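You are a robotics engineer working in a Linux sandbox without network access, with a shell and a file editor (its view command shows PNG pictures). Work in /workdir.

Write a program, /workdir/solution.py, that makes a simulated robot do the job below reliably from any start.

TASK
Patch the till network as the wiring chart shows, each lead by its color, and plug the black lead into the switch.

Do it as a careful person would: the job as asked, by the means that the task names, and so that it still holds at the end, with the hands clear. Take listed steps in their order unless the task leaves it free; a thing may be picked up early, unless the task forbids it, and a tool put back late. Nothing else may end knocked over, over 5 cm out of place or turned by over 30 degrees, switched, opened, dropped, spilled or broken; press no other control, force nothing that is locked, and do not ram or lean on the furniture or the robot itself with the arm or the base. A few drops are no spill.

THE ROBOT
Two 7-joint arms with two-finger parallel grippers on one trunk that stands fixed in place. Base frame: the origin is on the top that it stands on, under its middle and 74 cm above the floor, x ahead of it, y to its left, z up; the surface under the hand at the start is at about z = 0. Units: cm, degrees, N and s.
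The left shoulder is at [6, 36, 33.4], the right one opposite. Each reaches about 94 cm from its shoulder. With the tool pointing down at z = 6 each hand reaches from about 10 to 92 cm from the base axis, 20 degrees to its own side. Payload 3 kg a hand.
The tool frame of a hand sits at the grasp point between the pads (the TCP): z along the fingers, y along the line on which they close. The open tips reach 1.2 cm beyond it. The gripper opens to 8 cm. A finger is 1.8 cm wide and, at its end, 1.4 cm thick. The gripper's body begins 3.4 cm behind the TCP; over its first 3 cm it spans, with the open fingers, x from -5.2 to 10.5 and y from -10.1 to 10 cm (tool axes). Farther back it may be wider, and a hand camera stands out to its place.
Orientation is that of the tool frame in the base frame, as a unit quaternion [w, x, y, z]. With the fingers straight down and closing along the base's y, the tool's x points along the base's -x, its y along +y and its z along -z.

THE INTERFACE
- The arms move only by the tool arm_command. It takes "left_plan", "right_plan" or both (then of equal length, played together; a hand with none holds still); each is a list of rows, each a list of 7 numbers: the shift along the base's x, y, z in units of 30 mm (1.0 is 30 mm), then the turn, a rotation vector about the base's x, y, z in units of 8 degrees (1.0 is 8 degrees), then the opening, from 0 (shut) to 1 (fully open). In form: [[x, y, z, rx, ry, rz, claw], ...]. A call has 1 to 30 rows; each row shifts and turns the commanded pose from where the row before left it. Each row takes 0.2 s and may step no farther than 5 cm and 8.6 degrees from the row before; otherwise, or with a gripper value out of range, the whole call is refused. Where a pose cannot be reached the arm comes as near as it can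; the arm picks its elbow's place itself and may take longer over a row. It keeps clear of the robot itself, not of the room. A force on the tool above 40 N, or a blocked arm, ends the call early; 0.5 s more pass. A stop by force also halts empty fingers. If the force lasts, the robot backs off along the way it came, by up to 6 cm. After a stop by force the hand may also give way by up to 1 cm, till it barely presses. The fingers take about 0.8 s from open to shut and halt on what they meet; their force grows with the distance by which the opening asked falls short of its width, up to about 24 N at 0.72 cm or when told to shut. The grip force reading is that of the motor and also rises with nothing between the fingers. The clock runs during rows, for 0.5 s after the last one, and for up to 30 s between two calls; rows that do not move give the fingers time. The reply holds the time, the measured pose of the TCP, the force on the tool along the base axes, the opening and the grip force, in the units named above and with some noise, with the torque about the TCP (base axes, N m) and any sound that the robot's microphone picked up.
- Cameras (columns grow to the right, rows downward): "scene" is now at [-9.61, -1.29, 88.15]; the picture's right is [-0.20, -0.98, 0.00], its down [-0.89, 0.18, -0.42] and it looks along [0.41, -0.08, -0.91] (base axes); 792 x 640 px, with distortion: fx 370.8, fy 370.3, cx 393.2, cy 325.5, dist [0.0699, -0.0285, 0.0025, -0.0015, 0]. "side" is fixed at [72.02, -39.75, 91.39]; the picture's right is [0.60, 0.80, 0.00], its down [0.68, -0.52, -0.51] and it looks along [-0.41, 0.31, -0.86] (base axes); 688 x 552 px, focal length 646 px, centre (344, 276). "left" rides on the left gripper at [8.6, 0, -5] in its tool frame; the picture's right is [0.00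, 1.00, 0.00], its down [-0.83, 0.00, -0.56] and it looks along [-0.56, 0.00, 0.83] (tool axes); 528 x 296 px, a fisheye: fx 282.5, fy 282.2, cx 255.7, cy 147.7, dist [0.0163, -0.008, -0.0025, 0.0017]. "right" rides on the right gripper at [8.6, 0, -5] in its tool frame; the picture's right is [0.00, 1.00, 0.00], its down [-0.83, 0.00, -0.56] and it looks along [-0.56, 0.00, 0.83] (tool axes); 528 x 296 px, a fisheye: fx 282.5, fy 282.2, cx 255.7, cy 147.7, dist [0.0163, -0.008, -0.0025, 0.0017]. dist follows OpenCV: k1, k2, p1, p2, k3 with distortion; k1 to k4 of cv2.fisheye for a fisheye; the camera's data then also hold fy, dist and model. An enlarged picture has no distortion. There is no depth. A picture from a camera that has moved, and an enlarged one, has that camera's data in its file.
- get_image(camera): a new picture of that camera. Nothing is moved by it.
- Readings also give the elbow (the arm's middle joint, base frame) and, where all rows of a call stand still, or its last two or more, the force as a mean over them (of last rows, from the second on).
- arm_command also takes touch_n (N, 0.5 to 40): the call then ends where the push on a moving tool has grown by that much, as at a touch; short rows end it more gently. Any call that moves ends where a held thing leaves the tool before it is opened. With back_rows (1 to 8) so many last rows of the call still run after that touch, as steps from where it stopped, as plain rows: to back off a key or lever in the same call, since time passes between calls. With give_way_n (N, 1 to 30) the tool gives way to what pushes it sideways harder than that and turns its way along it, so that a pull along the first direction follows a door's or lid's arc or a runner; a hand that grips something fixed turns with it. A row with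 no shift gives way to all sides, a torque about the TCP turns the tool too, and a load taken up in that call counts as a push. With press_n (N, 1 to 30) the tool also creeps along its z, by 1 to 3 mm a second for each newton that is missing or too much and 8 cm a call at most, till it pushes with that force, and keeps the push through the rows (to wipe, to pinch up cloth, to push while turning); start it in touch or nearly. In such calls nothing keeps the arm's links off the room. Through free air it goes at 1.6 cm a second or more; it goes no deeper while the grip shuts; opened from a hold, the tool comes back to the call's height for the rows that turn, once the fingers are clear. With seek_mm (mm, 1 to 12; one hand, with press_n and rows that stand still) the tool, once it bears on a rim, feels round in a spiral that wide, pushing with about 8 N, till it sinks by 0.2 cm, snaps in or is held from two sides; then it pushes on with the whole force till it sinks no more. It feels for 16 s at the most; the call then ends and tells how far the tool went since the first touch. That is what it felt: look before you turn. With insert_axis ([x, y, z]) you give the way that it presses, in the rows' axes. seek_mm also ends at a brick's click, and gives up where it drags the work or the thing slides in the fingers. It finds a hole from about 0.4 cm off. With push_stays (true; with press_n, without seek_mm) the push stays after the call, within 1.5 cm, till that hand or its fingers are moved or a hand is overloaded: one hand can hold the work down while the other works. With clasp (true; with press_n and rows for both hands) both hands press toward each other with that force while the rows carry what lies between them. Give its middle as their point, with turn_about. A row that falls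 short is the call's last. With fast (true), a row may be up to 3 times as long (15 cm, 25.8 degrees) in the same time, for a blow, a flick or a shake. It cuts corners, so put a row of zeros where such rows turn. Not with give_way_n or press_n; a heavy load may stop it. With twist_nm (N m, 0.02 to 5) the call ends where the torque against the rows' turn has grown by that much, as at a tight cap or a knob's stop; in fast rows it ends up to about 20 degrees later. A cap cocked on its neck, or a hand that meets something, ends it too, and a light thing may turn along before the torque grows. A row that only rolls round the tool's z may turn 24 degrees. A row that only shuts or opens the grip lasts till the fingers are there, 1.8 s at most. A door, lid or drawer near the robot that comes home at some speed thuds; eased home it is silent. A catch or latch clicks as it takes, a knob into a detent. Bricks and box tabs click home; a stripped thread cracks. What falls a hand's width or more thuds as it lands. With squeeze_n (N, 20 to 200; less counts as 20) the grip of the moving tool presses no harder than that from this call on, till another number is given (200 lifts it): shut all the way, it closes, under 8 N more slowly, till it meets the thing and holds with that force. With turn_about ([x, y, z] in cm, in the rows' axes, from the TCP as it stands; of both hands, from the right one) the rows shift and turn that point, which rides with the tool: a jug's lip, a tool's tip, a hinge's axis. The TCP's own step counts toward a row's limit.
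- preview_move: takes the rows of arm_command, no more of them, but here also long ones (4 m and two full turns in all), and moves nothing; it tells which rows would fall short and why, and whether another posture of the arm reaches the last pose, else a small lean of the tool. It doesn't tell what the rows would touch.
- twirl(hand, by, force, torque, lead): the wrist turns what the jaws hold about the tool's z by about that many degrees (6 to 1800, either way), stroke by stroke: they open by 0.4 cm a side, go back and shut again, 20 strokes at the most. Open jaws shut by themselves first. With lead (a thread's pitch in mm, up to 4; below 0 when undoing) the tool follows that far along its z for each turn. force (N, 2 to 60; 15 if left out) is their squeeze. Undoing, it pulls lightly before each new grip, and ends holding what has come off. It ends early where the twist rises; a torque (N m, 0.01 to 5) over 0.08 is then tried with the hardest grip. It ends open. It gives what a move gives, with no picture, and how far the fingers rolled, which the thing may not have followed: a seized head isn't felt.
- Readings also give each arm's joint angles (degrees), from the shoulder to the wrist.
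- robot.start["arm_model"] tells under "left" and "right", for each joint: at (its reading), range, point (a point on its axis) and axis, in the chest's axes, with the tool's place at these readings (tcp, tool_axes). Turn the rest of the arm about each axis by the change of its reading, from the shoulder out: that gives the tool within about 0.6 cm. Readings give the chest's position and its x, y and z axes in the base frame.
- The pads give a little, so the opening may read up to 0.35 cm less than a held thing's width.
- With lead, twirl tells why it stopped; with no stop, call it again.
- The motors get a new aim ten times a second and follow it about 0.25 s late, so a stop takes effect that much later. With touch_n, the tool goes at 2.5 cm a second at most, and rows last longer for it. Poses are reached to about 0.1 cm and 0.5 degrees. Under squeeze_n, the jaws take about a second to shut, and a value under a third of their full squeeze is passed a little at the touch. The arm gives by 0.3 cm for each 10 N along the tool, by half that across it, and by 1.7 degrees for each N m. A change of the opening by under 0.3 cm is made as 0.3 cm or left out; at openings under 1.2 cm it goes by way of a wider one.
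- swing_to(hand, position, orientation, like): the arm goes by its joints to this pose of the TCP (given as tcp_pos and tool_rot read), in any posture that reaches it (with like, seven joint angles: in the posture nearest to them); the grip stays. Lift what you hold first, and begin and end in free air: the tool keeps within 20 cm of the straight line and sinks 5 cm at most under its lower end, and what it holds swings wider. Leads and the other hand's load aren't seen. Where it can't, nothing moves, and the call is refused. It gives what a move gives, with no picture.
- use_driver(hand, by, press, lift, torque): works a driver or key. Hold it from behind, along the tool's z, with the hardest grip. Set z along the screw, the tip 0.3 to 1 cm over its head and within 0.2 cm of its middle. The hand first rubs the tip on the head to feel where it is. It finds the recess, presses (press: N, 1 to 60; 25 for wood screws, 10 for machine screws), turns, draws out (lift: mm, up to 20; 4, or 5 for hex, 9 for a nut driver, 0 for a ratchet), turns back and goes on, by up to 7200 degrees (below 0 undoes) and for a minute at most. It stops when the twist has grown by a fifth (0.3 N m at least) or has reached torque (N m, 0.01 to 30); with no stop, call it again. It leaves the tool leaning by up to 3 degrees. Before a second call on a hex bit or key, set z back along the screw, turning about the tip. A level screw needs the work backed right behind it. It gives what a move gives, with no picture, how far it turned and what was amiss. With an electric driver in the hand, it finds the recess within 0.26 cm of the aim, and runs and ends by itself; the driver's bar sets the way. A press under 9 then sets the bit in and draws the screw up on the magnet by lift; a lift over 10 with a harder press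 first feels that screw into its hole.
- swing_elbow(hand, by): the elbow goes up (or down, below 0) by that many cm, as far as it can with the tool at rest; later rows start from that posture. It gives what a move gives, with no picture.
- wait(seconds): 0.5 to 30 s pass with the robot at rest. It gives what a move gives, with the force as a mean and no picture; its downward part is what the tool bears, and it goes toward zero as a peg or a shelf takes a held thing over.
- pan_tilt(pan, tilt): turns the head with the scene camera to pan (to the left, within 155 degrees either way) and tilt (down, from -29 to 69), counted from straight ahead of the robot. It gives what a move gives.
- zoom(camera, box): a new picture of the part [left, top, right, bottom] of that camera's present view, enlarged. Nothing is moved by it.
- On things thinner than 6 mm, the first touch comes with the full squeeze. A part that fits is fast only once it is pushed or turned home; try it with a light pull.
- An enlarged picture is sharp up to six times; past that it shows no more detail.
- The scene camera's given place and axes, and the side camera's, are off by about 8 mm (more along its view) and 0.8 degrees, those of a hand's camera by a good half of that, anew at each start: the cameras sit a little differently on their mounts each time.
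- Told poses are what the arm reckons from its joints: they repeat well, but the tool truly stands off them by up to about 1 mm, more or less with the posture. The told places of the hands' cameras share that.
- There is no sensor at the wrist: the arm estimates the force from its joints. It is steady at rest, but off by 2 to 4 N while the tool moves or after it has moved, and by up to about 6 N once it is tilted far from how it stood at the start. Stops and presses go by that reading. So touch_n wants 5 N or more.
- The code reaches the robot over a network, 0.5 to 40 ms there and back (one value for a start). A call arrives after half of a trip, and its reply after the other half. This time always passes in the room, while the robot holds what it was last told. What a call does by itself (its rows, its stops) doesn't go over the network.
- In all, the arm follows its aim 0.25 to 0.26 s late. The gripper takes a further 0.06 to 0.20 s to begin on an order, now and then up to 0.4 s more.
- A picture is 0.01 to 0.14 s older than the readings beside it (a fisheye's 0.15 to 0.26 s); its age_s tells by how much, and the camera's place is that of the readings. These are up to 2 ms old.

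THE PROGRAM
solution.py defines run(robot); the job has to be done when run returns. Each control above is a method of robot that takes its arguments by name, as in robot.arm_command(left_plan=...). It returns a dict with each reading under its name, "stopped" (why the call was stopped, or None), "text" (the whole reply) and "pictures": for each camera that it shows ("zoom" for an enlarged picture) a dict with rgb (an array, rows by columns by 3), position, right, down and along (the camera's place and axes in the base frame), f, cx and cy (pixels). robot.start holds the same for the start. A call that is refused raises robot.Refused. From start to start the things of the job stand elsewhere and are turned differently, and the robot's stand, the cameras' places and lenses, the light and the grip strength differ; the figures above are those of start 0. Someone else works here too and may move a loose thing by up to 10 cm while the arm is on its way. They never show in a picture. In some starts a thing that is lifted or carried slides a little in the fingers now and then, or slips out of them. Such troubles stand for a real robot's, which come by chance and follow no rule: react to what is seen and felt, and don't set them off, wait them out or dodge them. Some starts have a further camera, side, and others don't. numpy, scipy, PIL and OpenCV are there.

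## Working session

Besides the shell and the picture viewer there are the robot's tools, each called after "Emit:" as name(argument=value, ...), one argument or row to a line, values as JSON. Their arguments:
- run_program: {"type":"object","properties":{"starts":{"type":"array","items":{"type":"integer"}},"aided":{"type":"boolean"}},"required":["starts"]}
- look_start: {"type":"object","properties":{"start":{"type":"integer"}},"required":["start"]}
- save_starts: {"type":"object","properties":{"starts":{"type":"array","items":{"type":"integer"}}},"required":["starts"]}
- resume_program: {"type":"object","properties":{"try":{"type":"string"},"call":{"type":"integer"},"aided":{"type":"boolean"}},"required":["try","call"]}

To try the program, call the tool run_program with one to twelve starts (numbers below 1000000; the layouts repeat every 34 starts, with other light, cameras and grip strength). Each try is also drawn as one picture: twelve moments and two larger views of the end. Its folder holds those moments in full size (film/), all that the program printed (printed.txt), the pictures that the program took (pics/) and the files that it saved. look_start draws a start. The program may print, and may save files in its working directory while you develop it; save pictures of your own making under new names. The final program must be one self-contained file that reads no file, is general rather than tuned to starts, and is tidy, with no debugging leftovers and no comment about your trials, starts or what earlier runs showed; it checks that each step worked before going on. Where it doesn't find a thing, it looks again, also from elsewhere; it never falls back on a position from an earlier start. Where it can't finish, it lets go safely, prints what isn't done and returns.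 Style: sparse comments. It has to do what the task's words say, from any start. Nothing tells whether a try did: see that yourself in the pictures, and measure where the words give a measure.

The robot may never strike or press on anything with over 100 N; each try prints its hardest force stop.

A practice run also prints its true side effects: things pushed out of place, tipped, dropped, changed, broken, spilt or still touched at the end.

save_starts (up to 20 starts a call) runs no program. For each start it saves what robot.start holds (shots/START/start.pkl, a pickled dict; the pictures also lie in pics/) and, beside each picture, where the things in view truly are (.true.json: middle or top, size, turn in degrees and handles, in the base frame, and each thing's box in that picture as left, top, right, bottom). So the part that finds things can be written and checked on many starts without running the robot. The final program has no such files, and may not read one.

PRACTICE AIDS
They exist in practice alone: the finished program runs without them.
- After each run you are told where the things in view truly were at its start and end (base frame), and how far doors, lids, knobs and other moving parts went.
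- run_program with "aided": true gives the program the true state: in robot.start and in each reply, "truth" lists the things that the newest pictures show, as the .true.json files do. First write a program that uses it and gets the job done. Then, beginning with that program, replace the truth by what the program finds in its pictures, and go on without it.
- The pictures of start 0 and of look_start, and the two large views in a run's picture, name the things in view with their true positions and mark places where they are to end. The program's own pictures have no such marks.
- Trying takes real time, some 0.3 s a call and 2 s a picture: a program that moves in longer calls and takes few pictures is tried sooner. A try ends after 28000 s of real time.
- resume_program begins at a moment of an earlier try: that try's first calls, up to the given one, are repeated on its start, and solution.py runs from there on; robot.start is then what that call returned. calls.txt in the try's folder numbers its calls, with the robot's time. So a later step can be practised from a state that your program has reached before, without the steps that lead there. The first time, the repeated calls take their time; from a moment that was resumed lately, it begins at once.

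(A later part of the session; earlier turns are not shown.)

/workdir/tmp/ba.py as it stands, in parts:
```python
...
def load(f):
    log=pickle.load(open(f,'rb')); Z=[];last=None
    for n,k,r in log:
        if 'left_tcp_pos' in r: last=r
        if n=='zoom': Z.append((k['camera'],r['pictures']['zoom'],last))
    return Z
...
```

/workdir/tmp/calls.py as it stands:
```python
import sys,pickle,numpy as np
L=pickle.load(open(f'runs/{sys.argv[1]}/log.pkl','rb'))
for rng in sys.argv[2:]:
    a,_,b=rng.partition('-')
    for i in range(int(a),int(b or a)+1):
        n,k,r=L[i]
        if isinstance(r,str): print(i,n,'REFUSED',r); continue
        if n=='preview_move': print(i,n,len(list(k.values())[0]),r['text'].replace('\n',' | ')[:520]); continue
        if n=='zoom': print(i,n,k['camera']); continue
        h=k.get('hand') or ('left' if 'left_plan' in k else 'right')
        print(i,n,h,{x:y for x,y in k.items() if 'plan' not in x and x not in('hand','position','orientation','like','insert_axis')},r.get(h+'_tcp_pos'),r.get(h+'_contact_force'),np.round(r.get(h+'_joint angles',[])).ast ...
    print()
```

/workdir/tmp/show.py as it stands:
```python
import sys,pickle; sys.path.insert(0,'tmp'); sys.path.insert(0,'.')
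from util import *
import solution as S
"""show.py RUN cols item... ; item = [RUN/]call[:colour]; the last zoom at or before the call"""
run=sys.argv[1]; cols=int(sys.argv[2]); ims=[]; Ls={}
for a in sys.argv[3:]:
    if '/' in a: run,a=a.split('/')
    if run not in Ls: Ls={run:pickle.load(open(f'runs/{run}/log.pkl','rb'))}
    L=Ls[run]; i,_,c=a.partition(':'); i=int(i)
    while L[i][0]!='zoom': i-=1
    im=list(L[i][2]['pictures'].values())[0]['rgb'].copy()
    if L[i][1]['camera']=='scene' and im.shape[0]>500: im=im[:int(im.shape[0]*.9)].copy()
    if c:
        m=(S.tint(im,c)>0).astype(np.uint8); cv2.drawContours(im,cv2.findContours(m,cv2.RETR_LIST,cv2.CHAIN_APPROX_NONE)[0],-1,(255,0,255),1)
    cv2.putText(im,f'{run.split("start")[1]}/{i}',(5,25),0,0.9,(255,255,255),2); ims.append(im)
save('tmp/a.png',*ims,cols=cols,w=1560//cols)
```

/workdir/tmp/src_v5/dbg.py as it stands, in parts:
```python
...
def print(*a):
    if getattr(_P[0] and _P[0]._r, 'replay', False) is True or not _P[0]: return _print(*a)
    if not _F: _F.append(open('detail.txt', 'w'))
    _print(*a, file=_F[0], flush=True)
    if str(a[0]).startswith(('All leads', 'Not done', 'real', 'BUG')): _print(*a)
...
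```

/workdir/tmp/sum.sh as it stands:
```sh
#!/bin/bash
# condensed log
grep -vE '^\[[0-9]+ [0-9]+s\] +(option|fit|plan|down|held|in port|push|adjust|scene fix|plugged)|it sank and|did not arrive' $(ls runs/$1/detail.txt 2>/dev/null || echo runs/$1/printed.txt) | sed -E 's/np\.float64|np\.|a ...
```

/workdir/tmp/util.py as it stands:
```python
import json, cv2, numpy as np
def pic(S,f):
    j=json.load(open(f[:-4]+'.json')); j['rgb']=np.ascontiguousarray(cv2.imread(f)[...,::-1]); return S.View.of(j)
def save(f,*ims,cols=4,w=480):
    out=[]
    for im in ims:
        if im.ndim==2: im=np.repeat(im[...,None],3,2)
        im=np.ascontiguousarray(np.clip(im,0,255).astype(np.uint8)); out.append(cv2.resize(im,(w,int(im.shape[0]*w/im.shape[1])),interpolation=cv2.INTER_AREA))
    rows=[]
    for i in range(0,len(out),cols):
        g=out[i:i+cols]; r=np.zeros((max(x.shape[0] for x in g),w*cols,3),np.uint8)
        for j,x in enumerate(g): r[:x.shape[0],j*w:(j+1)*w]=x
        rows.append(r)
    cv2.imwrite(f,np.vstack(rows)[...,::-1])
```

Emit:
run_program(
  starts=[7,4,9,29,5,6,12,13,14,15,16,19],
  aided=true,
)

```text
start 7: the program ran to its end; ended at 318 s after 307 calls; force stops 0; side effects: none; picture: runs/024_start7/film.png
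truly, at the start (base frame, cm): yellow patch lead middle [32.3, -29.1, 0.3]; yellow plug middle [17.5, -10.4, 0.7], turned 38.0 degrees; yellow plug middle [47.2, -47.9, 0.7], turned -141.0 degrees; green patch lead middle [24.1, -23.3, 0.4]; green plug middle [7.0, -6.6, 0.7], turned 44.0 degrees; green plug middle [42.1, -39.0, 0.7], turned -125.0 degrees; red patch lead middle [30.4, -11.0, 0.3]; red plug middle [11.8, 4.0, 0.7], turned 51.0 degrees; red plug middle [49.0, -26.0, 0.7], turned -129.0 degrees; black power lead middle [54.0, -40.0, 0.6]; black plug middle [52.6, -32.1, 0.7], turned -30.0 degrees; wiring chart middle [56.3, 3.0, 13.3], turned -43.0 degrees
truly, at the end (base frame, cm): yellow patch lead middle [32.3, -29.1, 0.3]; yellow plug middle [17.5, -10.4, 0.7], turned 38.0 degrees; yellow plug middle [47.2, -47.9, 0.7], turned -141.0 degrees; green patch lead middle [24.1, -23.3, 0.4]; green plug middle [7.0, -6.6, 0.7], turned 44.0 degrees; green plug middle [42.1, -39.0, 0.7], turned -125.0 degrees; red patch lead middle [32.7, -19.4, 1.1]; red plug middle [28.7, -2.0, 3.4], turned -45.0 degrees; red plug middle [52.9, -27.5, 0.7], turned -97.0 degrees; black power lead middle [54.0, -40.0, 0.6]; black plug middle [52.6, -32.1, 0.7], turned -30.0 degrees; wiring chart middle [56.3, 3.0, 13.3], turned -43.0 degrees
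Not done: yellow in TILL, green in PRINTER, green in PORT 1, yellow in PORT 3, red in PORT 4, black in POWER
real 285 cpu 6 calls 308

start 4: the program ran to its end; ended at 1319 s after 908 calls; force stops 0; side effects: none; picture: runs/024_start4/film.png
truly, at the start (base frame, cm): yellow patch lead middle [29.5, 22.8, 0.3]; yellow plug middle [28.5, 46.6, 0.7], turned 2.0 degrees; yellow plug middle [30.5, -1.1, 0.7], turned -178.0 degrees; green patch lead middle [9.2, -1.0, 0.3]; green plug middle [4.9, 22.5, 0.7], turned 10.0 degrees; green plug middle [13.3, -24.5, 0.7], turned -170.0 degrees; red patch lead middle [23.1, 6.2, 0.3]; red plug middle [23.6, 30.1, 0.7], turned -1.0 degrees; red plug middle [22.5, -17.7, 0.7], turned 179.0 degrees; black power lead middle [25.0, -25.8, 0.6]; black plug middle [27.1, -21.7, 0.7], turned -71.0 degrees; wiring chart middle [56.3, 10.6, 13.3], turned -90.0 degrees; line laser middle [107.5, -30.0, -10.5], turned -90.0 degrees; chrome spout nut middle [38.6, -43.0, 0.6], turned -90.0 degrees; faucet lever middle [33.6, -35.2, 0.8], turned 0.0 degrees; chrome valve cover middle [38.6, -50.5, 1.6], turned -90.0 degrees
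truly, at the end (base frame, cm): yellow patch lead middle [25.0, 15.2, 1.6]; yellow plug middle [33.9, 32.1, 3.4], turned -89.0 degrees; yellow plug middle [33.8, -0.7, 3.4], turned -92.0 degrees; green patch lead middle [22.3, 18.9, 2.1]; green plug middle [33.9, 27.7, 3.4], turned 90.0 degrees; green plug middle [33.9, 7.7, 3.4], turned 90.0 degrees; red patch lead middle [24.3, 11.0, 1.9]; red plug middle [33.9, 23.3, 3.4], turned -90.0 degrees; red plug middle [33.8, -4.9, 3.4], turned -92.0 degrees; black power lead middle [26.0, -16.4, 1.6]; black plug middle [33.7, -10.7, 3.4], turned -90.0 degrees; faucet leaflet middle [55.4, -73.0, 13.3], turned -90.0 degrees; chrome valve cover middle [38.6, -50.5, 1.6], turned -90.0 degrees; swing spout middle [19.5, -72.8, 3.5], turned 0.0 degrees; bonnet nut middle [30.8, -50.5, 0.8], turned -90.0 degrees; white bearing ring middle [21.0, -57.5, 0.4], turned -90.0 degrees
truly, parts that move: line laser power switch turns from 0 (shut) to 50 (open) degrees: -0 at the start, -0 to -0 on the way, -0 at the end; line laser pendulum lock turns from 0 (shut) to 50 (open) degrees: -0 at the start, -0 to -0 on the way, -0 at the end
All leads are plugged in as the chart shows.
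real 1735 cpu 80 calls 909

start 9: the program ran to its end; ended at 566 s after 381 calls; force stops 0; side effects: none; picture: runs/024_start9/film.png
truly, at the start (base frame, cm): yellow patch lead middle [28.3, 5.2, 0.3]; yellow plug middle [32.6, 28.5, 0.7], turned -5.0 degrees; yellow plug middle [22.5, -18.0, 0.7], turned 170.0 degrees; green patch lead middle [30.9, -6.8, 0.5]; green plug middle [27.7, 16.7, 0.8], turned 13.0 degrees; green plug middle [32.2, -30.6, 0.7], turned -176.0 degrees; red patch lead middle [29.8, 14.4, 0.4]; red plug middle [30.5, 38.3, 0.7], turned -1.0 degrees; red plug middle [27.1, -9.3, 0.7], turned 170.0 degrees; black power lead middle [25.8, -29.4, 0.6]; black plug middle [30.4, -25.0, 0.8], turned -72.0 degrees; wiring chart middle [55.6, -5.5, 13.3], turned -89.0 degrees; faucet lever middle [33.6, -40.2, 0.8], turned 0.0 degrees; chrome spout nut middle [38.6, -48.0, 0.6], turned -90.0 degrees; red valve cartridge middle [30.8, -48.0, 2.7], turned -70.0 degrees
truly, at the end (base frame, cm): yellow patch lead middle [24.8, 10.5, 1.9]; yellow plug middle [33.8, 27.0, 3.4], turned -87.0 degrees; yellow plug middle [33.9, -5.7, 3.4], turned -92.0 degrees; green patch lead middle [23.5, 9.0, 1.8]; green plug middle [33.9, 22.7, 3.4], turned -89.0 degrees; green plug middle [33.9, 2.7, 3.4], turned -88.0 degrees; red patch lead middle [23.9, 3.9, 1.9]; red plug middle [33.9, 18.3, 3.4], turned -90.0 degrees; red plug middle [33.9, -9.9, 3.4], turned -90.0 degrees; black power lead middle [26.0, -21.2, 1.4]; black plug middle [33.7, -15.7, 3.4], turned -90.0 degrees; chrome valve cover middle [38.6, -55.5, 1.6], turned -90.0 degrees; bonnet nut middle [30.8, -55.5, 0.8], turned -90.0 degrees; faucet leaflet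 middle [55.4, -78.0, 13.3], turned -90.0 degrees; red valve cartridge middle [30.8, -48.0, 2.7], turned -70.0 degrees; rubber valve seat middle [23.0, -55.5, 0.8], turned -90.0 degrees
All leads are plugged in as the chart shows.
real 934 cpu 27 calls 382

start 29: the program ran to its end; ended at 479 s after 356 calls; force stops 0; side effects: none; picture: runs/024_start29/film.png
truly, at the start (base frame, cm): yellow patch lead middle [29.1, -1.0, 0.5]; yellow plug middle [16.0, 17.8, 0.7], turned 49.0 degrees; yellow plug middle [33.1, -23.9, 0.7], turned 178.0 degrees; green patch lead middle [21.9, -10.2, 0.4]; green plug middle [30.7, 11.7, 1.2], turned -34.0 degrees; green plug middle [18.9, -33.7, 0.7], turned 177.0 degrees; red patch lead middle [27.2, -4.2, 0.3]; red plug middle [29.2, 19.1, 0.7], turned 7.0 degrees; red plug middle [21.4, -27.3, 0.7], turned 167.0 degrees; black power lead middle [29.9, -33.2, 0.6]; black plug middle [33.8, -27.7, 0.7], turned -76.0 degrees; wiring chart middle [61.6, -3.2, 13.3], turned -88.0 degrees; faucet lever middle [38.6, -45.2, 0.8], turned 0.0 degrees; red valve cartridge middle [35.8, -53.0, 2.7], turned -70.0 degrees; chrome spout nut middle [43.6, -53.0, 0.6], turned -90.0 degrees; blue index button middle [28.0, -53.0, 0.6], turned -90.0 degrees
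truly, at the end (base frame, cm): yellow patch lead middle [29.6, 5.6, 1.8]; yellow plug middle [38.9, 22.1, 3.4], turned -89.0 degrees; yellow plug middle [38.9, -10.7, 3.4], turned -91.0 degrees; green patch lead middle [26.7, 7.2, 1.7]; green plug middle [38.8, 17.7, 3.4], turned -89.0 degrees; green plug middle [38.9, -2.3, 3.4], turned -90.0 degrees; red patch lead middle [28.3, 0.9, 1.0]; red plug middle [30.7, 23.8, 0.7], turned -17.0 degrees; red plug middle [38.9, -14.9, 3.4], turned -90.0 degrees; black power lead middle [31.1, -26.9, 1.4]; black plug middle [38.7, -20.7, 3.4], turned -90.0 degrees; chrome valve cover middle [43.6, -60.5, 1.6], turned -90.0 degrees; bonnet nut middle [35.8, -60.5, 0.8], turned -90.0 degrees; red valve cartridge middle [35.8, -53.0, 2.7], turned -70.0 degrees; rubber valve seat middle [28.0, -60.5, 0.8], turned -90.0 degrees; white bearing ring middle [26.0, -67.5, 0.4], turned -90.0 degrees
truly, parts that move: line laser power switch turns from 0 (shut) to 50 (open) degrees: -0 at the start, -0 to -0 on the way, -0 at the end
Not done: red in CAMERA
real 723 cpu 39 calls 357

start 5: the program ran to its end; ended at 749 s after 493 calls; force stops 0; side effects: none; picture: runs/024_start5/film.png
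truly, at the start (base frame, cm): yellow patch lead middle [35.3, 16.3, 0.3]; yellow plug middle [36.7, 40.1, 0.7], turned -2.0 degrees; yellow plug middle [33.2, -7.6, 0.7], turned 175.0 degrees; green patch lead middle [19.2, -6.1, 0.3]; green plug middle [18.5, 17.8, 0.7], turned 2.0 degrees; green plug middle [19.8, -30.0, 0.7], turned -178.0 degrees; red patch lead middle [32.6, 9.7, 0.3]; red plug middle [34.7, 33.5, 0.7], turned -6.0 degrees; red plug middle [30.6, -14.2, 0.7], turned 174.0 degrees; black power lead middle [29.6, -30.6, 0.6]; black plug middle [30.6, -25.1, 0.7], turned -64.0 degrees; wiring chart middle [62.1, 5.6, 13.3], turned -89.0 degrees; faucet lever middle [38.6, -40.2, 0.8], turned 0.0 degrees; chrome spout nut middle [43.6, -48.0, 0.6], turned -90.0 degrees; red valve cartridge middle [35.8, -48.0, 2.7], turned -70.0 degrees; chrome valve cover middle [43.6, -55.5, 1.6], turned -90.0 degrees
truly, at the end (base frame, cm): yellow patch lead middle [29.6, 10.5, 1.8]; yellow plug middle [38.9, 27.1, 3.4], turned -88.0 degrees; yellow plug middle [38.9, -5.7, 3.4], turned -91.0 degrees; green patch lead middle [26.7, 12.4, 1.7]; green plug middle [38.9, 22.7, 3.4], turned -90.0 degrees; green plug middle [38.9, 2.7, 3.4], turned -91.0 degrees; red patch lead middle [28.9, 5.8, 0.9]; red plug middle [33.8, 27.9, 0.7], turned -26.0 degrees; red plug middle [38.9, -9.9, 3.4], turned -90.0 degrees; black power lead middle [31.1, -21.7, 1.5]; black plug middle [38.7, -15.7, 3.4], turned -90.0 degrees; chrome valve cover middle [43.6, -55.5, 1.6], turned -90.0 degrees; bonnet nut middle [35.8, -55.5, 0.8], turned -90.0 degrees; swing spout middle [24.5, -77.8, 3.5], turned 0.0 degrees; rubber valve seat middle [28.0, -55.5, 0.8], turned -90.0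 degrees; white bearing ring middle [26.0, -62.5, 0.4], turned -90.0 degrees
truly, parts that move: line laser power switch turns from 0 (shut) to 50 (open) degrees: -0 at the start, -0 to -0 on the way, -0 at the end
Not done: red in CAMERA
real 922 cpu 54 calls 494

start 6: the program ran to its end; ended at 496 s after 325 calls; force stops 0; side effects: none; picture: runs/024_start6/film.png
truly, at the start (base frame, cm): yellow patch lead middle [31.6, 16.0, 0.5]; yellow plug middle [26.7, 39.4, 0.7], turned 10.0 degrees; yellow plug middle [34.1, -7.7, 0.7], turned 180.0 degrees; green patch lead middle [21.6, 6.2, 0.3]; green plug middle [24.0, 30.0, 0.7], turned -6.0 degrees; green plug middle [19.1, -17.5, 0.7], turned 174.0 degrees; red patch lead middle [32.4, 11.0, 0.3]; red plug middle [32.6, 34.2, 0.7], turned 14.0 degrees; red plug middle [27.6, -12.2, 0.7], turned 170.0 degrees; black power lead middle [31.0, -27.4, 0.6]; black plug middle [36.8, -21.7, 0.7], turned -72.0 degrees; wiring chart middle [60.9, 0.2, 13.3], turned -88.0 degrees; faucet lever middle [38.6, -40.2, 0.8], turned 0.0 degrees; chrome spout nut middle [43.6, -48.0, 0.6], turned -90.0 degrees; red valve cartridge middle [35.8, -48.0, 2.7], turned -70.0 degrees
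truly, at the end (base frame, cm): yellow patch lead middle [29.5, 10.6, 1.7]; yellow plug middle [38.9, 27.1, 3.4], turned -88.0 degrees; yellow plug middle [38.9, -5.7, 3.4], turned -91.0 degrees; green patch lead middle [26.8, 12.1, 1.6]; green plug middle [38.9, 22.7, 3.4], turned -90.0 degrees; green plug middle [38.9, 2.7, 3.4], turned -90.0 degrees; red patch lead middle [28.1, 3.9, 1.6]; red plug middle [38.9, 18.3, 3.4], turned -89.0 degrees; red plug middle [38.9, -9.9, 3.4], turned -90.0 degrees; black power lead middle [31.1, -22.0, 1.3]; black plug middle [38.7, -15.7, 3.4], turned -90.0 degrees; chrome valve cover middle [43.6, -55.5, 1.6], turned -90.0 degrees; bonnet nut middle [35.8, -55.5, 0.8], turned -90.0 degrees; swing spout middle [24.5, -77.8, 3.5], turned 0.0 degrees; rubber valve seat middle [28.0, -55.5, 0.8], turned -90.0 degrees; white bearing ring middle [26.0, -62.5, 0.4], turned -90.0 degrees
All leads are plugged in as the chart shows.
real 733 cpu 21 calls 326

start 12: the program ran to its end; ended at 610 s after 419 calls; force stops 0; side effects: none; picture: runs/024_start12/film.png
truly, at the start (base frame, cm): yellow patch lead middle [36.6, 15.1, 0.3]; yellow plug middle [35.6, 38.9, 0.7], turned 2.0 degrees; yellow plug middle [37.5, -8.8, 0.7], turned -178.0 degrees; green patch lead middle [19.0, 1.2, 0.3]; green plug middle [15.6, 24.8, 0.7], turned 8.0 degrees; green plug middle [22.4, -22.5, 0.7], turned -172.0 degrees; red patch lead middle [28.4, 11.3, 0.3]; red plug middle [25.3, 35.0, 0.7], turned 7.0 degrees; red plug middle [31.4, -12.4, 0.7], turned -173.0 degrees; black power lead middle [30.6, -27.9, 0.6]; black plug middle [35.4, -22.2, 0.7], turned -75.0 degrees; wiring chart middle [61.3, -0.5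, 13.3], turned -88.0 degrees; line laser power switch middle [98.4, -31.0, 44.4], turned to -0.0 degrees (shut 0.0, open 50.0); faucet lever middle [38.6, -40.2, 0.8], turned 0.0 degrees; chrome spout nut middle [43.6, -48.0, 0.6], turned -90.0 degrees
truly, at the end (base frame, cm): yellow patch lead middle [29.6, 10.5, 1.8]; yellow plug middle [38.9, 27.1, 3.4], turned -88.0 degrees; yellow plug middle [38.9, -5.7, 3.4], turned -91.0 degrees; green patch lead middle [26.7, 12.2, 1.8]; green plug middle [38.9, 22.7, 3.4], turned -89.0 degrees; green plug middle [38.8, 2.7, 3.5], turned -90.0 degrees; red patch lead middle [28.2, 4.0, 1.7]; red plug middle [38.9, 18.3, 3.4], turned -90.0 degrees; red plug middle [38.9, -9.9, 3.4], turned -91.0 degrees; black power lead middle [31.1, -22.2, 1.4]; black plug middle [38.7, -15.7, 3.4], turned -90.0 degrees; chrome valve cover middle [43.6, -55.5, 1.6], turned -90.0 degrees; bonnet nut middle [35.8, -55.5, 0.8], turned -90.0 degrees; swing spout middle [24.5, -77.8, 3.5], turned 0.0 degrees; rubber valve seat middle [28.0, -55.5, 0.8], turned -90.0 degrees; white bearing ring middle [26.0, -62.5, 0.4], turned -90.0 degrees
truly, parts that move: line laser power switch turns from 0 (shut) to 50 (open) degrees: -0 at the start, -0 to -0 on the way, -0 at the end
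All leads are plugged in as the chart shows.
real 793 cpu 28 calls 420

start 13: the program ran to its end; ended at 1327 s after 828 calls; force stops 0; side effects: none; picture: runs/024_start13/film.png
truly, at the start (base frame, cm): yellow patch lead middle [34.8, 18.6, 0.3]; yellow plug middle [36.9, 42.4, 0.7], turned -5.0 degrees; yellow plug middle [32.6, -5.2, 0.7], turned 175.0 degrees; green patch lead middle [21.6, -0.4, 0.3]; green plug middle [23.1, 23.4, 0.7], turned -4.0 degrees; green plug middle [19.9, -24.3, 0.7], turned 176.0 degrees; red patch lead middle [27.4, 0.8, 0.3]; red plug middle [31.2, 24.4, 0.7], turned -9.0 degrees; red plug middle [23.6, -22.8, 0.7], turned 171.0 degrees; black power lead middle [30.6, -28.8, 0.6]; black plug middle [35.3, -24.2, 0.7], turned -76.0 degrees; wiring chart middle [61.4, 5.4, 13.3], turned -87.0 degrees; faucet lever middle [38.6, -40.2, 0.8], turned 0.0 degrees; chrome spout nut middle [43.6, -48.0, 0.6], turned -90.0 degrees; red valve cartridge middle [35.8, -48.0, 2.7], turned -70.0 degrees; chrome valve cover middle [43.6, -55.5, 1.6], turned -90.0 degrees
truly, at the end (base frame, cm): yellow patch lead middle [29.5, 10.6, 1.7]; yellow plug middle [38.9, 27.1, 3.4], turned -88.0 degrees; yellow plug middle [38.9, -5.7, 3.4], turned -92.0 degrees; green patch lead middle [22.9, 10.2, 3.3]; green plug middle [22.8, 14.2, 0.7], turned -26.0 degrees; green plug middle [38.8, 2.8, 3.4], turned -92.0 degrees; red patch lead middle [29.0, 4.8, 1.8]; red plug middle [38.9, 18.3, 3.4], turned -88.0 degrees; red plug middle [38.9, -9.9, 3.4], turned -92.0 degrees; black power lead middle [30.6, -28.9, 0.6]; black plug middle [35.3, -24.2, 0.7], turned -76.0 degrees
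truly, parts that move: line laser power switch turns from 0 (shut) to 50 (open) degrees: -0 at the start, -0 to -0 on the way, -0 at the end
Not done: green in PRINTER, black in POWER
real 1986 cpu 59 calls 829

start 14: the program ran to its end; ended at 430 s after 309 calls; force stops 1, the hardest at 40 N; side effects: none; picture: runs/024_start14/film.png
truly, at the start (base frame, cm): yellow patch lead middle [29.8, 0.8, 0.3]; yellow plug middle [33.6, 24.4, 0.7], turned -9.0 degrees; yellow plug middle [25.9, -22.8, 0.7], turned 171.0 degrees; green patch lead middle [16.3, -1.3, 0.3]; green plug middle [18.0, 22.5, 0.7], turned -4.0 degrees; green plug middle [14.3, -25.2, 0.7], turned 176.0 degrees; red patch lead middle [37.0, 16.6, 0.3]; red plug middle [37.3, 40.5, 0.7], turned -1.0 degrees; red plug middle [36.7, -7.3, 0.7], turned 179.0 degrees; black power lead middle [30.8, -28.6, 0.6]; black plug middle [36.0, -24.2, 0.7], turned -77.0 degrees; wiring chart middle [61.1, 3.1, 13.3], turned -92.0 degrees; line laser power switch middle [98.4, -31.0, 44.4], turned to -0.0 degrees (shut 0.0, open 50.0); chrome spout nut middle [43.6, -48.0, 0.6], turned -90.0 degrees; faucet lever middle [38.6, -40.2, 0.8], turned 0.0 degrees
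truly, at the end (base frame, cm): yellow patch lead middle [29.7, 10.1, 1.7]; yellow plug middle [38.9, 27.1, 3.4], turned -88.0 degrees; yellow plug middle [38.9, -5.7, 3.4], turned -91.0 degrees; green patch lead middle [26.7, 12.2, 1.8]; green plug middle [38.8, 22.7, 3.4], turned -89.0 degrees; green plug middle [38.9, 2.7, 3.4], turned -90.0 degrees; red patch lead middle [28.8, 5.9, 1.8]; red plug middle [38.9, 18.3, 3.4], turned -90.0 degrees; red plug middle [38.9, -9.9, 3.4], turned -92.0 degrees; black power lead middle [31.1, -21.7, 1.4]; black plug middle [38.7, -15.7, 3.4], turned -90.0 degrees; chrome valve cover middle [43.6, -55.5, 1.6], turned -90.0 degrees; bonnet nut middle [35.8, -55.5, 0.8], turned -90.0 degrees; swing spout middle [24.5, -77.8, 3.5], turned 0.0 degrees; rubber valve seat middle [28.0, -55.5, 0.8], turned -90.0 degrees; white bearing ring middle [26.0, -62.5, 0.4], turned -90.0 degrees
truly, parts that move: line laser power switch turns from 0 (shut) to 50 (open) degrees: -0 at the start, -0 to -0 on the way, -0 at the end
All leads are plugged in as the chart shows.
real 634 cpu 22 calls 310

start 15: the program ran to its end; ended at 520 s after 355 calls; force stops 0; side effects: none; picture: runs/024_start15/film.png
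truly, at the start (base frame, cm): yellow patch lead middle [36.0, 13.0, 0.3]; yellow plug middle [35.9, 36.9, 0.7], turned 0.0 degrees; yellow plug middle [36.1, -10.9, 0.7], turned -180.0 degrees; green patch lead middle [20.7, 3.1, 0.3]; green plug middle [18.9, 26.9, 0.7], turned 4.0 degrees; green plug middle [22.4, -20.8, 0.7], turned -176.0 degrees; red patch lead middle [31.6, 15.7, 0.3]; red plug middle [32.7, 39.6, 0.7], turned -3.0 degrees; red plug middle [30.4, -8.1, 0.7], turned 177.0 degrees; black power lead middle [30.4, -28.4, 0.6]; black plug middle [34.5, -22.2, 0.7], turned -69.0 degrees; wiring chart middle [61.7, 6.3, 13.3], turned -88.0 degrees; faucet lever middle [38.6, -40.2, 0.8], turned 0.0 degrees; chrome spout nut middle [43.6, -48.0, 0.6], turned -90.0 degrees; red valve cartridge middle [35.8, -48.0, 2.7], turned -70.0 degrees; chrome valve cover middle [43.6, -55.5, 1.6], turned -90.0 degrees
truly, at the end (base frame, cm): yellow patch lead middle [29.5, 10.5, 1.6]; yellow plug middle [38.8, 27.0, 3.4], turned -88.0 degrees; yellow plug middle [38.9, -5.7, 3.4], turned -91.0 degrees; green patch lead middle [27.0, 11.3, 1.7]; green plug middle [38.9, 22.7, 3.4], turned -90.0 degrees; green plug middle [38.9, 2.7, 3.4], turned -89.0 degrees; red patch lead middle [29.0, 2.7, 1.8]; red plug middle [38.9, 18.3, 3.4], turned -89.0 degrees; red plug middle [38.9, -9.9, 3.4], turned -91.0 degrees; black power lead middle [31.1, -22.0, 1.3]; black plug middle [38.7, -15.7, 3.4], turned -89.0 degrees; chrome valve cover middle [43.6, -55.5, 1.6], turned -90.0 degrees; bonnet nut middle [35.8, -55.5, 0.8], turned -90.0 degrees; swing spout middle [24.5, -77.8, 3.5], turned 0.0 degrees; rubber valve seat middle [28.0, -55.5, 0.8], turned -90.0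 degrees; white bearing ring middle [26.0, -62.5, 0.4], turned -90.0 degrees
truly, parts that move: line laser power switch turns from 0 (shut) to 50 (open) degrees: -0 at the start, -0 to -0 on the way, -0 at the end
All leads are plugged in as the chart shows.
real 779 cpu 25 calls 356

start 16: the program ran to its end; ended at 646 s after 496 calls; force stops 0; side effects: none; picture: runs/024_start16/film.png
truly, at the start (base frame, cm): yellow patch lead middle [31.7, 21.4, 0.3]; yellow plug middle [25.6, 44.4, 0.7], turned 19.0 degrees; yellow plug middle [35.9, -2.1, 0.7], turned -171.0 degrees; green patch lead middle [22.3, 5.9, 0.3]; green plug middle [27.6, 29.1, 0.7], turned -10.0 degrees; green plug middle [15.7, -17.1, 0.7], turned 164.0 degrees; red patch lead middle [32.5, 12.5, 0.5]; red plug middle [36.2, 35.9, 0.7], turned -2.0 degrees; red plug middle [26.7, -10.6, 0.7], turned 168.0 degrees; black power lead middle [29.1, -18.1, 0.6]; black plug middle [31.8, -12.2, 0.7], turned -75.0 degrees; wiring chart middle [61.6, 12.7, 13.3], turned -89.0 degrees; line laser middle [112.5, -25.0, -10.5], turned -90.0 degrees
truly, at the end (base frame, cm): yellow patch lead middle [29.7, 20.2, 1.6]; yellow plug middle [38.9, 37.1, 3.4], turned -88.0 degrees; yellow plug middle [38.9, 4.3, 3.4], turned -92.0 degrees; green patch lead middle [23.9, 23.3, 1.1]; green plug middle [28.8, 42.0, 0.7], turned -49.0 degrees; green plug middle [38.9, 12.7, 3.4], turned -90.0 degrees; red patch lead middle [28.8, 15.8, 1.9]; red plug middle [38.9, 28.3, 3.4], turned -90.0 degrees; red plug middle [38.9, 0.1, 3.4], turned -91.0 degrees; black power lead middle [29.1, -18.1, 0.6]; black plug middle [31.8, -12.2, 0.7], turned -75.0 degrees; wiring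 chart middle [61.6, 12.7, 13.3], turned -89.0 degrees; faucet lever middle [38.6, -30.2, 0.8], turned 0.0 degrees; swing spout middle [24.5, -67.8, 3.5], turned 0.0 degrees; faucet leaflet middle [60.4, -68.0, 13.3], turned -90.0 degrees; red valve cartridge middle [35.8, -38.0, 2.7], turned -70.0 degrees
truly, parts that move: line laser power switch turns from 0 (shut) to 50 (open) degrees: -0 at the start, -0 to -0 on the way, -0 at the end
Not done: green in PRINTER, black in POWER
real 814 cpu 25 calls 497

start 19: the program ran to its end; ended at 641 s after 396 calls; force stops 0; side effects: none; picture: runs/024_start19/film.png
truly, at the start (base frame, cm): yellow patch lead middle [31.8, -8.2, 0.3]; yellow plug middle [37.2, 15.1, 0.7], turned -13.0 degrees; yellow plug middle [26.4, -31.5, 0.7], turned 167.0 degrees; green patch lead middle [19.3, -2.9, 0.3]; green plug middle [16.9, 20.9, 0.7], turned 6.0 degrees; green plug middle [21.6, -26.7, 0.7], turned -174.0 degrees; red patch lead middle [25.5, -1.6, 0.3]; red plug middle [21.6, 22.0, 0.7], turned 9.0 degrees; red plug middle [29.5, -25.1, 0.7], turned -168.0 degrees; black power lead middle [29.7, -38.7, 0.6]; black plug middle [32.7, -32.9, 0.7], turned -72.0 degrees; wiring chart middle [61.3, -7.3, 13.3], turned -92.0 degrees; red valve cartridge middle [35.8, -58.0, 2.7], turned -70.0 degrees; faucet lever middle [38.6, -50.2, 0.8], turned 0.0 degrees; chrome spout nut middle [43.6, -58.0, 0.6], turned -90.0 degrees; chrome valve cover middle [43.6, -65.5, 1.6], turned -90.0 degrees
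truly, at the end (base frame, cm): yellow patch lead middle [29.4, 0.5, 2.1]; yellow plug middle [38.9, 17.1, 3.4], turned -88.0 degrees; yellow plug middle [38.9, -15.7, 3.4], turned -91.0 degrees; green patch lead middle [26.7, 2.3, 1.8]; green plug middle [38.9, 12.7, 3.4], turned -89.0 degrees; green plug middle [38.9, -7.3, 3.4], turned -90.0 degrees; red patch lead middle [28.2, -6.1, 1.6]; red plug middle [38.9, 8.3, 3.4], turned -89.0 degrees; red plug middle [38.9, -19.9, 3.4], turned -89.0 degrees; black power lead middle [31.1, -31.9, 1.5]; black plug middle [38.7, -25.7, 3.4], turned -90.0 degrees; red valve cartridge middle [35.8, -58.0, 2.7], turned -70.0 degrees; chrome valve cover middle [43.6, -65.5, 1.6], turned -90.0 degrees; bonnet nut middle [35.8, -65.5, 0.8], turned -90.0 degrees; rubber valve seat middle [28.0, -65.5, 0.8], turned -90.0 degrees; blue index button middle [28.0, -58.0, 0.6], turned -90.0 degrees
truly, parts that move: line laser power switch turns from 0 (shut) to 50 (open) degrees: -0 at the start, -0 to -0 on the way, -0 at the end
All leads are plugged in as the chart shows.
real 1018 cpu 28 calls 397
```

```bash
cd /workdir; for s in 7 29 5 16; do echo == $s; tmp/sum.sh 024_start$s 130 | grep -vE 'depth|width|destinations' | uniq -c | tail -n +2 | tail -14; done
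```

```text
== 7
     60 the right arm cannot rise
      1 Not done: yellow in TILL, green in PRINTER, green in PORT 1, yellow in PORT 3, red in PORT 4, black in POWER
      1 real 285 cpu 6 calls 308
== 29
      1 [133 197s] DO green 4 plug left [-19. -42. 2. -90. 0. 0.] True
      1 [171 260s] DO red 7 plug left [ -18. -48. 2. -104. 14. 0.] True
      1 the red plug is no longer there
      1 [195 299s] DO red 7 cable left [ -16. -42. 1. -102. 0. 0.] False
      1 [218 331s] DO red 2 plug right [-9. 1. 2. 86. 0. -9.] True
      1 the red lead cannot be taken that way
      1 [229 351s] DO red 7 plug left [ -13. -45. 1. -103. 0. 0.] True
     37 no way is seen to take a lead (red)
      1 [299 414s] DO black 8 plug left [ -6. -50. 1. 12. 0. 0.] True
      1 the black plug is no longer there
      1 [315 437s] DO black 8 plug right [ -6. -50. 1. 11. 0. 0.] True
     13 no way is seen to take a lead (red)
      1 Not done: red in CAMERA
      1 real 723 cpu 39 calls 357
== 5
      1 [440 668s] DO red 2 slide right [-10. -6. 1. 20. 15. 0.] False
      1 the red cable is no longer there
      1 no way is seen to take a lead (red)
      1 [453 688s] DO red 2 slide right [-10. -6. 1. 20. 15. 0.] False
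      1 the red cable is no longer there
      1 no way is seen to take a lead (red)
      1 [466 708s] DO red 2 slide right [-10. -6. 1. 20. 15. 0.] False
      1 the red cable is no longer there
      3 no way is seen to take a lead (red)
      1 [481 729s] DO red 2 slide right [-10. -6. 1. 20. 15. 0.] False
      1 the red cable is no longer there
      1 no way is seen to take a lead (red)
      1 Not done: red in CAMERA
      1 real 922 cpu 54 calls 494
== 16
      1 [106 153s] slid [-1.66 0.19 0.39] [-3.9 2. 8.2]
      1 [110 161s] DO red 2 cable right [-10. -4. 1. 63. 12. 0.] False
      1 [133 198s] DO red 2 plug right [-8. -8. 1. 36. 7. 0.] True
      1 [164 247s] DO yellow 0 plug left [-14. 7. 2. 88. -10. 9.] True
      1 [188 283s] DO yellow 6 cable left [-11. -24. 1. -65. 0. 0.] False
      1 [211 315s] DO yellow 6 cable right [-12. -27. 1. 99. 0. 0.] False
      1 [234 348s] DO yellow 6 plug left [-13. -37. 1. -88. 0. 0.] True
      1  # 256 None ['heard: snap']
      1 [263 395s] DO green 1 plug right [-15. -8. 2. 80. 0. 9.] True
      1 the green lead cannot be taken that way
      1 [274 412s] DO green 4 plug left [ -23. -53. 1. -105. 7. 0.] True
     50 the left arm cannot rise
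      1 Not done: green in PRINTER, black in POWER
      1 real 814 cpu 25 calls 497
```

```bash
cd /workdir && tail -n +3 runs/024_start7/detail.txt | head -24 | grep -v option | cut -c1-170; python tmp/calls.py 024_start7 66-73 | cut -c1-170;  python - <<'E'
import pickle,numpy as np
for run in ('7','16'):
    L=pickle.load(open(f'/workdir/runs/024_start{run}/log.pkl','rb'))
    k=[i for i,(n,_,r) in enumerate(L) if n=='arm_command' and 'out of reach' in r['text']]
    print(run,k[:8])
    for i in k[:5]:
        h='left' if 'left_plan' in L[i][1] else 'right'
        print(i,L[i][2][h+'_tcp_pos'],L[i][2][h+'_joint angles'],[l for l in L[i][2]['text'].split('\n') if 'out of reach' in l]); print(np.round(L[i][1][h+'_plan'],2).tolist()[:3])
E
```

```text
[41 53s] adjust 30 30 [22.89  4.67 44.86] [0.07 0.15 0.56] [-0.13 -0.16  0.86]
[45 60s] DO red 2 plug right [-8.  6.  2. 96.  7.  0.] True
[50 69s]    fit [-8.42  7.8   0.8  96.88 -3.2   1.97] 0.8 err [-0.02 -0.14  0.11  0.74 -3.2 ]
[51 69s]    plan plug [-8.13  6.11  2.14 96.88  7.    5.  ] 3.0 3.427
[53 71s]    fit [-8.41  8.01  0.64 95.98  1.53 -0.29] 1.0 err [-0.02  0.07 -0.06 -0.16  1.53]
[54 71s]    plan plug [-8.3   6.19  1.75 95.98 14.   -5.  ] 3.0 3.862
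[56 74s]    down [-0.04 -0.09 -0.06] [-0.08  1.77  2.2 ]
[57 75s]    width 1.44
[59 77s]    held [  1.6    0.09  -1.33   1.62 -11.84  -0.16] 0.979 1.44 err [-0.07  0.04  0.04  1.48  2.16]
[63 86s]    held [  1.6    0.03  -1.39  -0.57 -13.39  -0.97] 0.979 1.44 err [ 0.06  0.09 -0.08 -1.16  0.68]
   # 66 stopped in row 8 (right hand): it sank and bears again, or is held from two sides ['heard: snap']
[66 94s]    push {'press_n': 27, 'seek_mm': 3} ['the right tool went since the first touch: [0.4, 0.47, 0.04]'] [-1.78 -8.83  4.39  0.26 11.85  0.68] [-2.27  1.83 -0.2 ]
[66 94s]    depth 1.394 pitch 0 True [ 1.89  0.04  0.   -0.1  -1.55 -0.19] [-2.27  1.83 -0.2 ] err [ 0.05  0.06 -0.04 -0.28 -0.55]
[67 95s] plugged {2} home {2}
the right arm cannot rise; looking again
[71 99s] plugged {2} home {2}
the right arm cannot rise; looking again
[75 103s] plugged {2} home {2}
66 arm_command right {'press_n': 27, 'seek_mm': 3} [27.85, -2.84, 4.39] [-2.9, -0.3, -0.2] [56, 25, 12, 135, 136, -12, -118] stopped in row 8 (right hand): it sank and be
67 arm_command right {} [27.85, -2.83, 4.39] [-2.0, 0.8, -0.2] [56, 25, 12, 135, 136, -12, -118] None
68 arm_command right {} [27.8, -2.89, 9.97] [-1.3, 1.3, -0.1] [41, 26, 20, 123, 163, -33, -152] None
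69 arm_command right {} [27.72, -2.97, 9.94] [-0.8, 0.9, 0.7] [41, 26, 21, 124, 163, -33, -151] None
70 arm_command right {} [27.72, -2.38, 9.84] [-0.4, -0.3, 0.9] [41, 26, 21, 123, 163, -33, -151] None
71 arm_command right {} [27.51, -1.38, 9.72] [-0.9, 0.5, -0.5] [41, 27, 21, 122, 163, -33, -150] None
72 arm_command right {} [27.33, -1.59, 10.5] [-0.7, 0.5, -1.5] [41, 26, 22, 123, 163, -33, -150] None
73 arm_command right {} [27.19, -1.82, 11.22] [-0.6, 0.8, -1.2] [40, 24, 22, 124, 163, -33, -150] None

7 [68, 69, 70, 71, 72, 73, 74, 75]
68 [27.8, -2.89, 9.97] [40.7, 25.8, 20.5, 123.4, 163.2, -32.9, -151.5] ['right hand out of reach, approached as far as the arm can: row 6 (row 6: joint 5, 6 at its end (1 is at the shoulder); short by 1.3 cm and 1.0 degrees)']
[[0.0, 0.0, 0.51, 0.0, 0.0, 0.0, 0.32], [0.0, 0.0, 0.51, 0.0, 0.0, 0.0, 0.32], [0.0, 0.0, 0.51, 0.0, 0.0, 0.0, 0.32]]
69 [27.72, -2.97, 9.94] [40.6, 25.7, 20.6, 123.7, 163.2, -32.8, -151.4] ['right hand out of reach, approached as far as the arm can: row 3 (row 3: joint 5, 6 at its end (1 is at the shoulder); short by 2.1 cm and 0.0 degrees)']
[[0.0, 0.0, 0.0, 0.0, 0.0, 0.0, 0.32], [0.0, 0.0, 0.0, -0.04, 0.05, 0.0, 0.32], [0.0, 0.0, 0.7, 0.0, 0.0, 0.0, 0.32]]
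70 [27.72, -2.38, 9.84] [40.6, 26.3, 21.0, 122.9, 163.0, -32.7, -151.4] ['right hand out of reach, approached as far as the arm can: row 2 (row 2: joint 5, 6 at its end (1 is at the shoulder); short by 0.8 cm and 0.0 degrees)']
[[0.0, 0.0, 0.0, 0.0, 0.0, 0.0, 0.32], [0.0, 0.47, 0.0, -0.01, 0.03, 0.0, 0.32], [0.0, 0.47, 0.0, -0.01, 0.03, 0.0, 0.32]]
71 [27.51, -1.38, 9.72] [41.3, 27.1, 21.3, 121.7, 162.7, -32.8, -150.5] ['right hand out of reach, approached as far as the arm can: row 2 (row 2: joint 5, 6 at its end (1 is at the shoulder); short by 2.3 cm and 1.0 degrees)']
[[0.0, 0.0, 0.0, 0.0, 0.0, 0.0, 0.32], [-0.15, 1.1, 0.0, -0.03, 0.02, -0.0, 0.32], [-0.15, 1.1, 0.0, -0.03, 0.02, -0.0, 0.32]]
72 [27.33, -1.59, 10.5] [41.3, 25.6, 21.6, 122.6, 162.7, -33.1, -150.0] ['right hand out of reach, approached as far as the arm can: row 3 (row 3: joint 5, 6 at its end (1 is at the shoulder); short by 1.3 cm and 1.0 degrees)']
[[0.0, 0.0, 0.0, 0.0, 0.0, 0.0, 0.32], [0.0, 0.0, 0.0, -0.14, 0.05, -0.0, 0.32], [0.0, 0.0, 0.71, 0.0, 0.0, 0.0, 0.32]]
16 [297, 298, 299, 300, 301, 302, 303, 304]
297 [37.7, 12.71, 10.13] [19.6, 25.2, 21.0, 124.1, 163.6, -32.8, -127.6] ['left hand out of reach, approached as far as the arm can: row 5 (row 5: joint 5, 6 at its end (1 is at the shoulder); short by 1.1 cm and 0.0 degrees)']
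[[0.0, 0.0, 0.53, 0.0, 0.0, 0.0, 0.32], [0.0, 0.0, 0.53, 0.0, 0.0, 0.0, 0.32], [0.0, 0.0, 0.53, 0.0, 0.0, 0.0, 0.32]]
298 [37.63, 12.81, 10.13] [19.4, 25.1, 21.1, 124.4, 163.6, -32.6, -127.6] ['left hand out of reach, approached as far as the arm can: row 3 (row 3: joint 5, 6 at its end (1 is at the shoulder); short by 2.1 cm and 0.0 degrees)']
[[0.0, 0.0, 0.0, 0.0, 0.0, 0.0, 0.32], [0.0, 0.0, 0.0, 0.04, 0.04, 0.0, 0.32], [0.0, 0.0, 0.69, 0.0, 0.0, 0.0, 0.32]]
299 [38.22, 12.21, 10.01] [20.3, 26.0, 20.8, 122.9, 162.8, -32.9, -126.6] ['left hand out of reach, approached as far as the arm can: row 2 (row 2: joint 5, 6 at its end (1 is at the shoulder); short by 2.0 cm and 1.0 degrees)']
[[0.0, 0.0, 0.0, 0.0, 0.0, 0.0, 0.32], [0.67, -0.67, 0.0, 0.04, 0.04, 0.0, 0.32], [0.0, 0.0, 1.27, 0.0, 0.0, 0.0, 0.32]]
300 [38.12, 11.15, 9.85] [21.1, 26.8, 21.2, 121.9, 162.7, -32.9, -125.5] ['left hand out of reach, approached as far as the arm can: row 2 (row 2: joint 5, 6 at its end (1 is at the shoulder); short by 2.9 cm and 1.0 degrees)']
[[0.0, 0.0, 0.0, 0.0, 0.0, 0.0, 0.32], [-0.0, -1.33, 0.0, 0.01, 0.03, 0.0, 0.32], [-0.0, -1.33, 0.0, 0.01, 0.03, 0.0, 0.32]]
301 [37.9, 11.22, 10.61] [20.9, 25.3, 21.6, 122.9, 162.8, -33.0, -125.2] ['left hand out of reach, approached as far as the arm can: row 3 (row 3: joint 5, 6 at its end (1 is at the shoulder); short by 1.3 cm and 1.0 degrees)']
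[[0.0, 0.0, 0.0, 0.0, 0.0, 0.0, 0.32], [0.0, 0.0, 0.0, 0.1, 0.1, 0.0, 0.32], [0.0, 0.0, 0.7, 0.0, 0.0, 0.0, 0.32]]
```

```bash
cd /workdir && python tmp/show.py 024_start29 3 171 180 183 290 311 024_start5/440 448 024_start13/500 800
```

```text
(no output)
```

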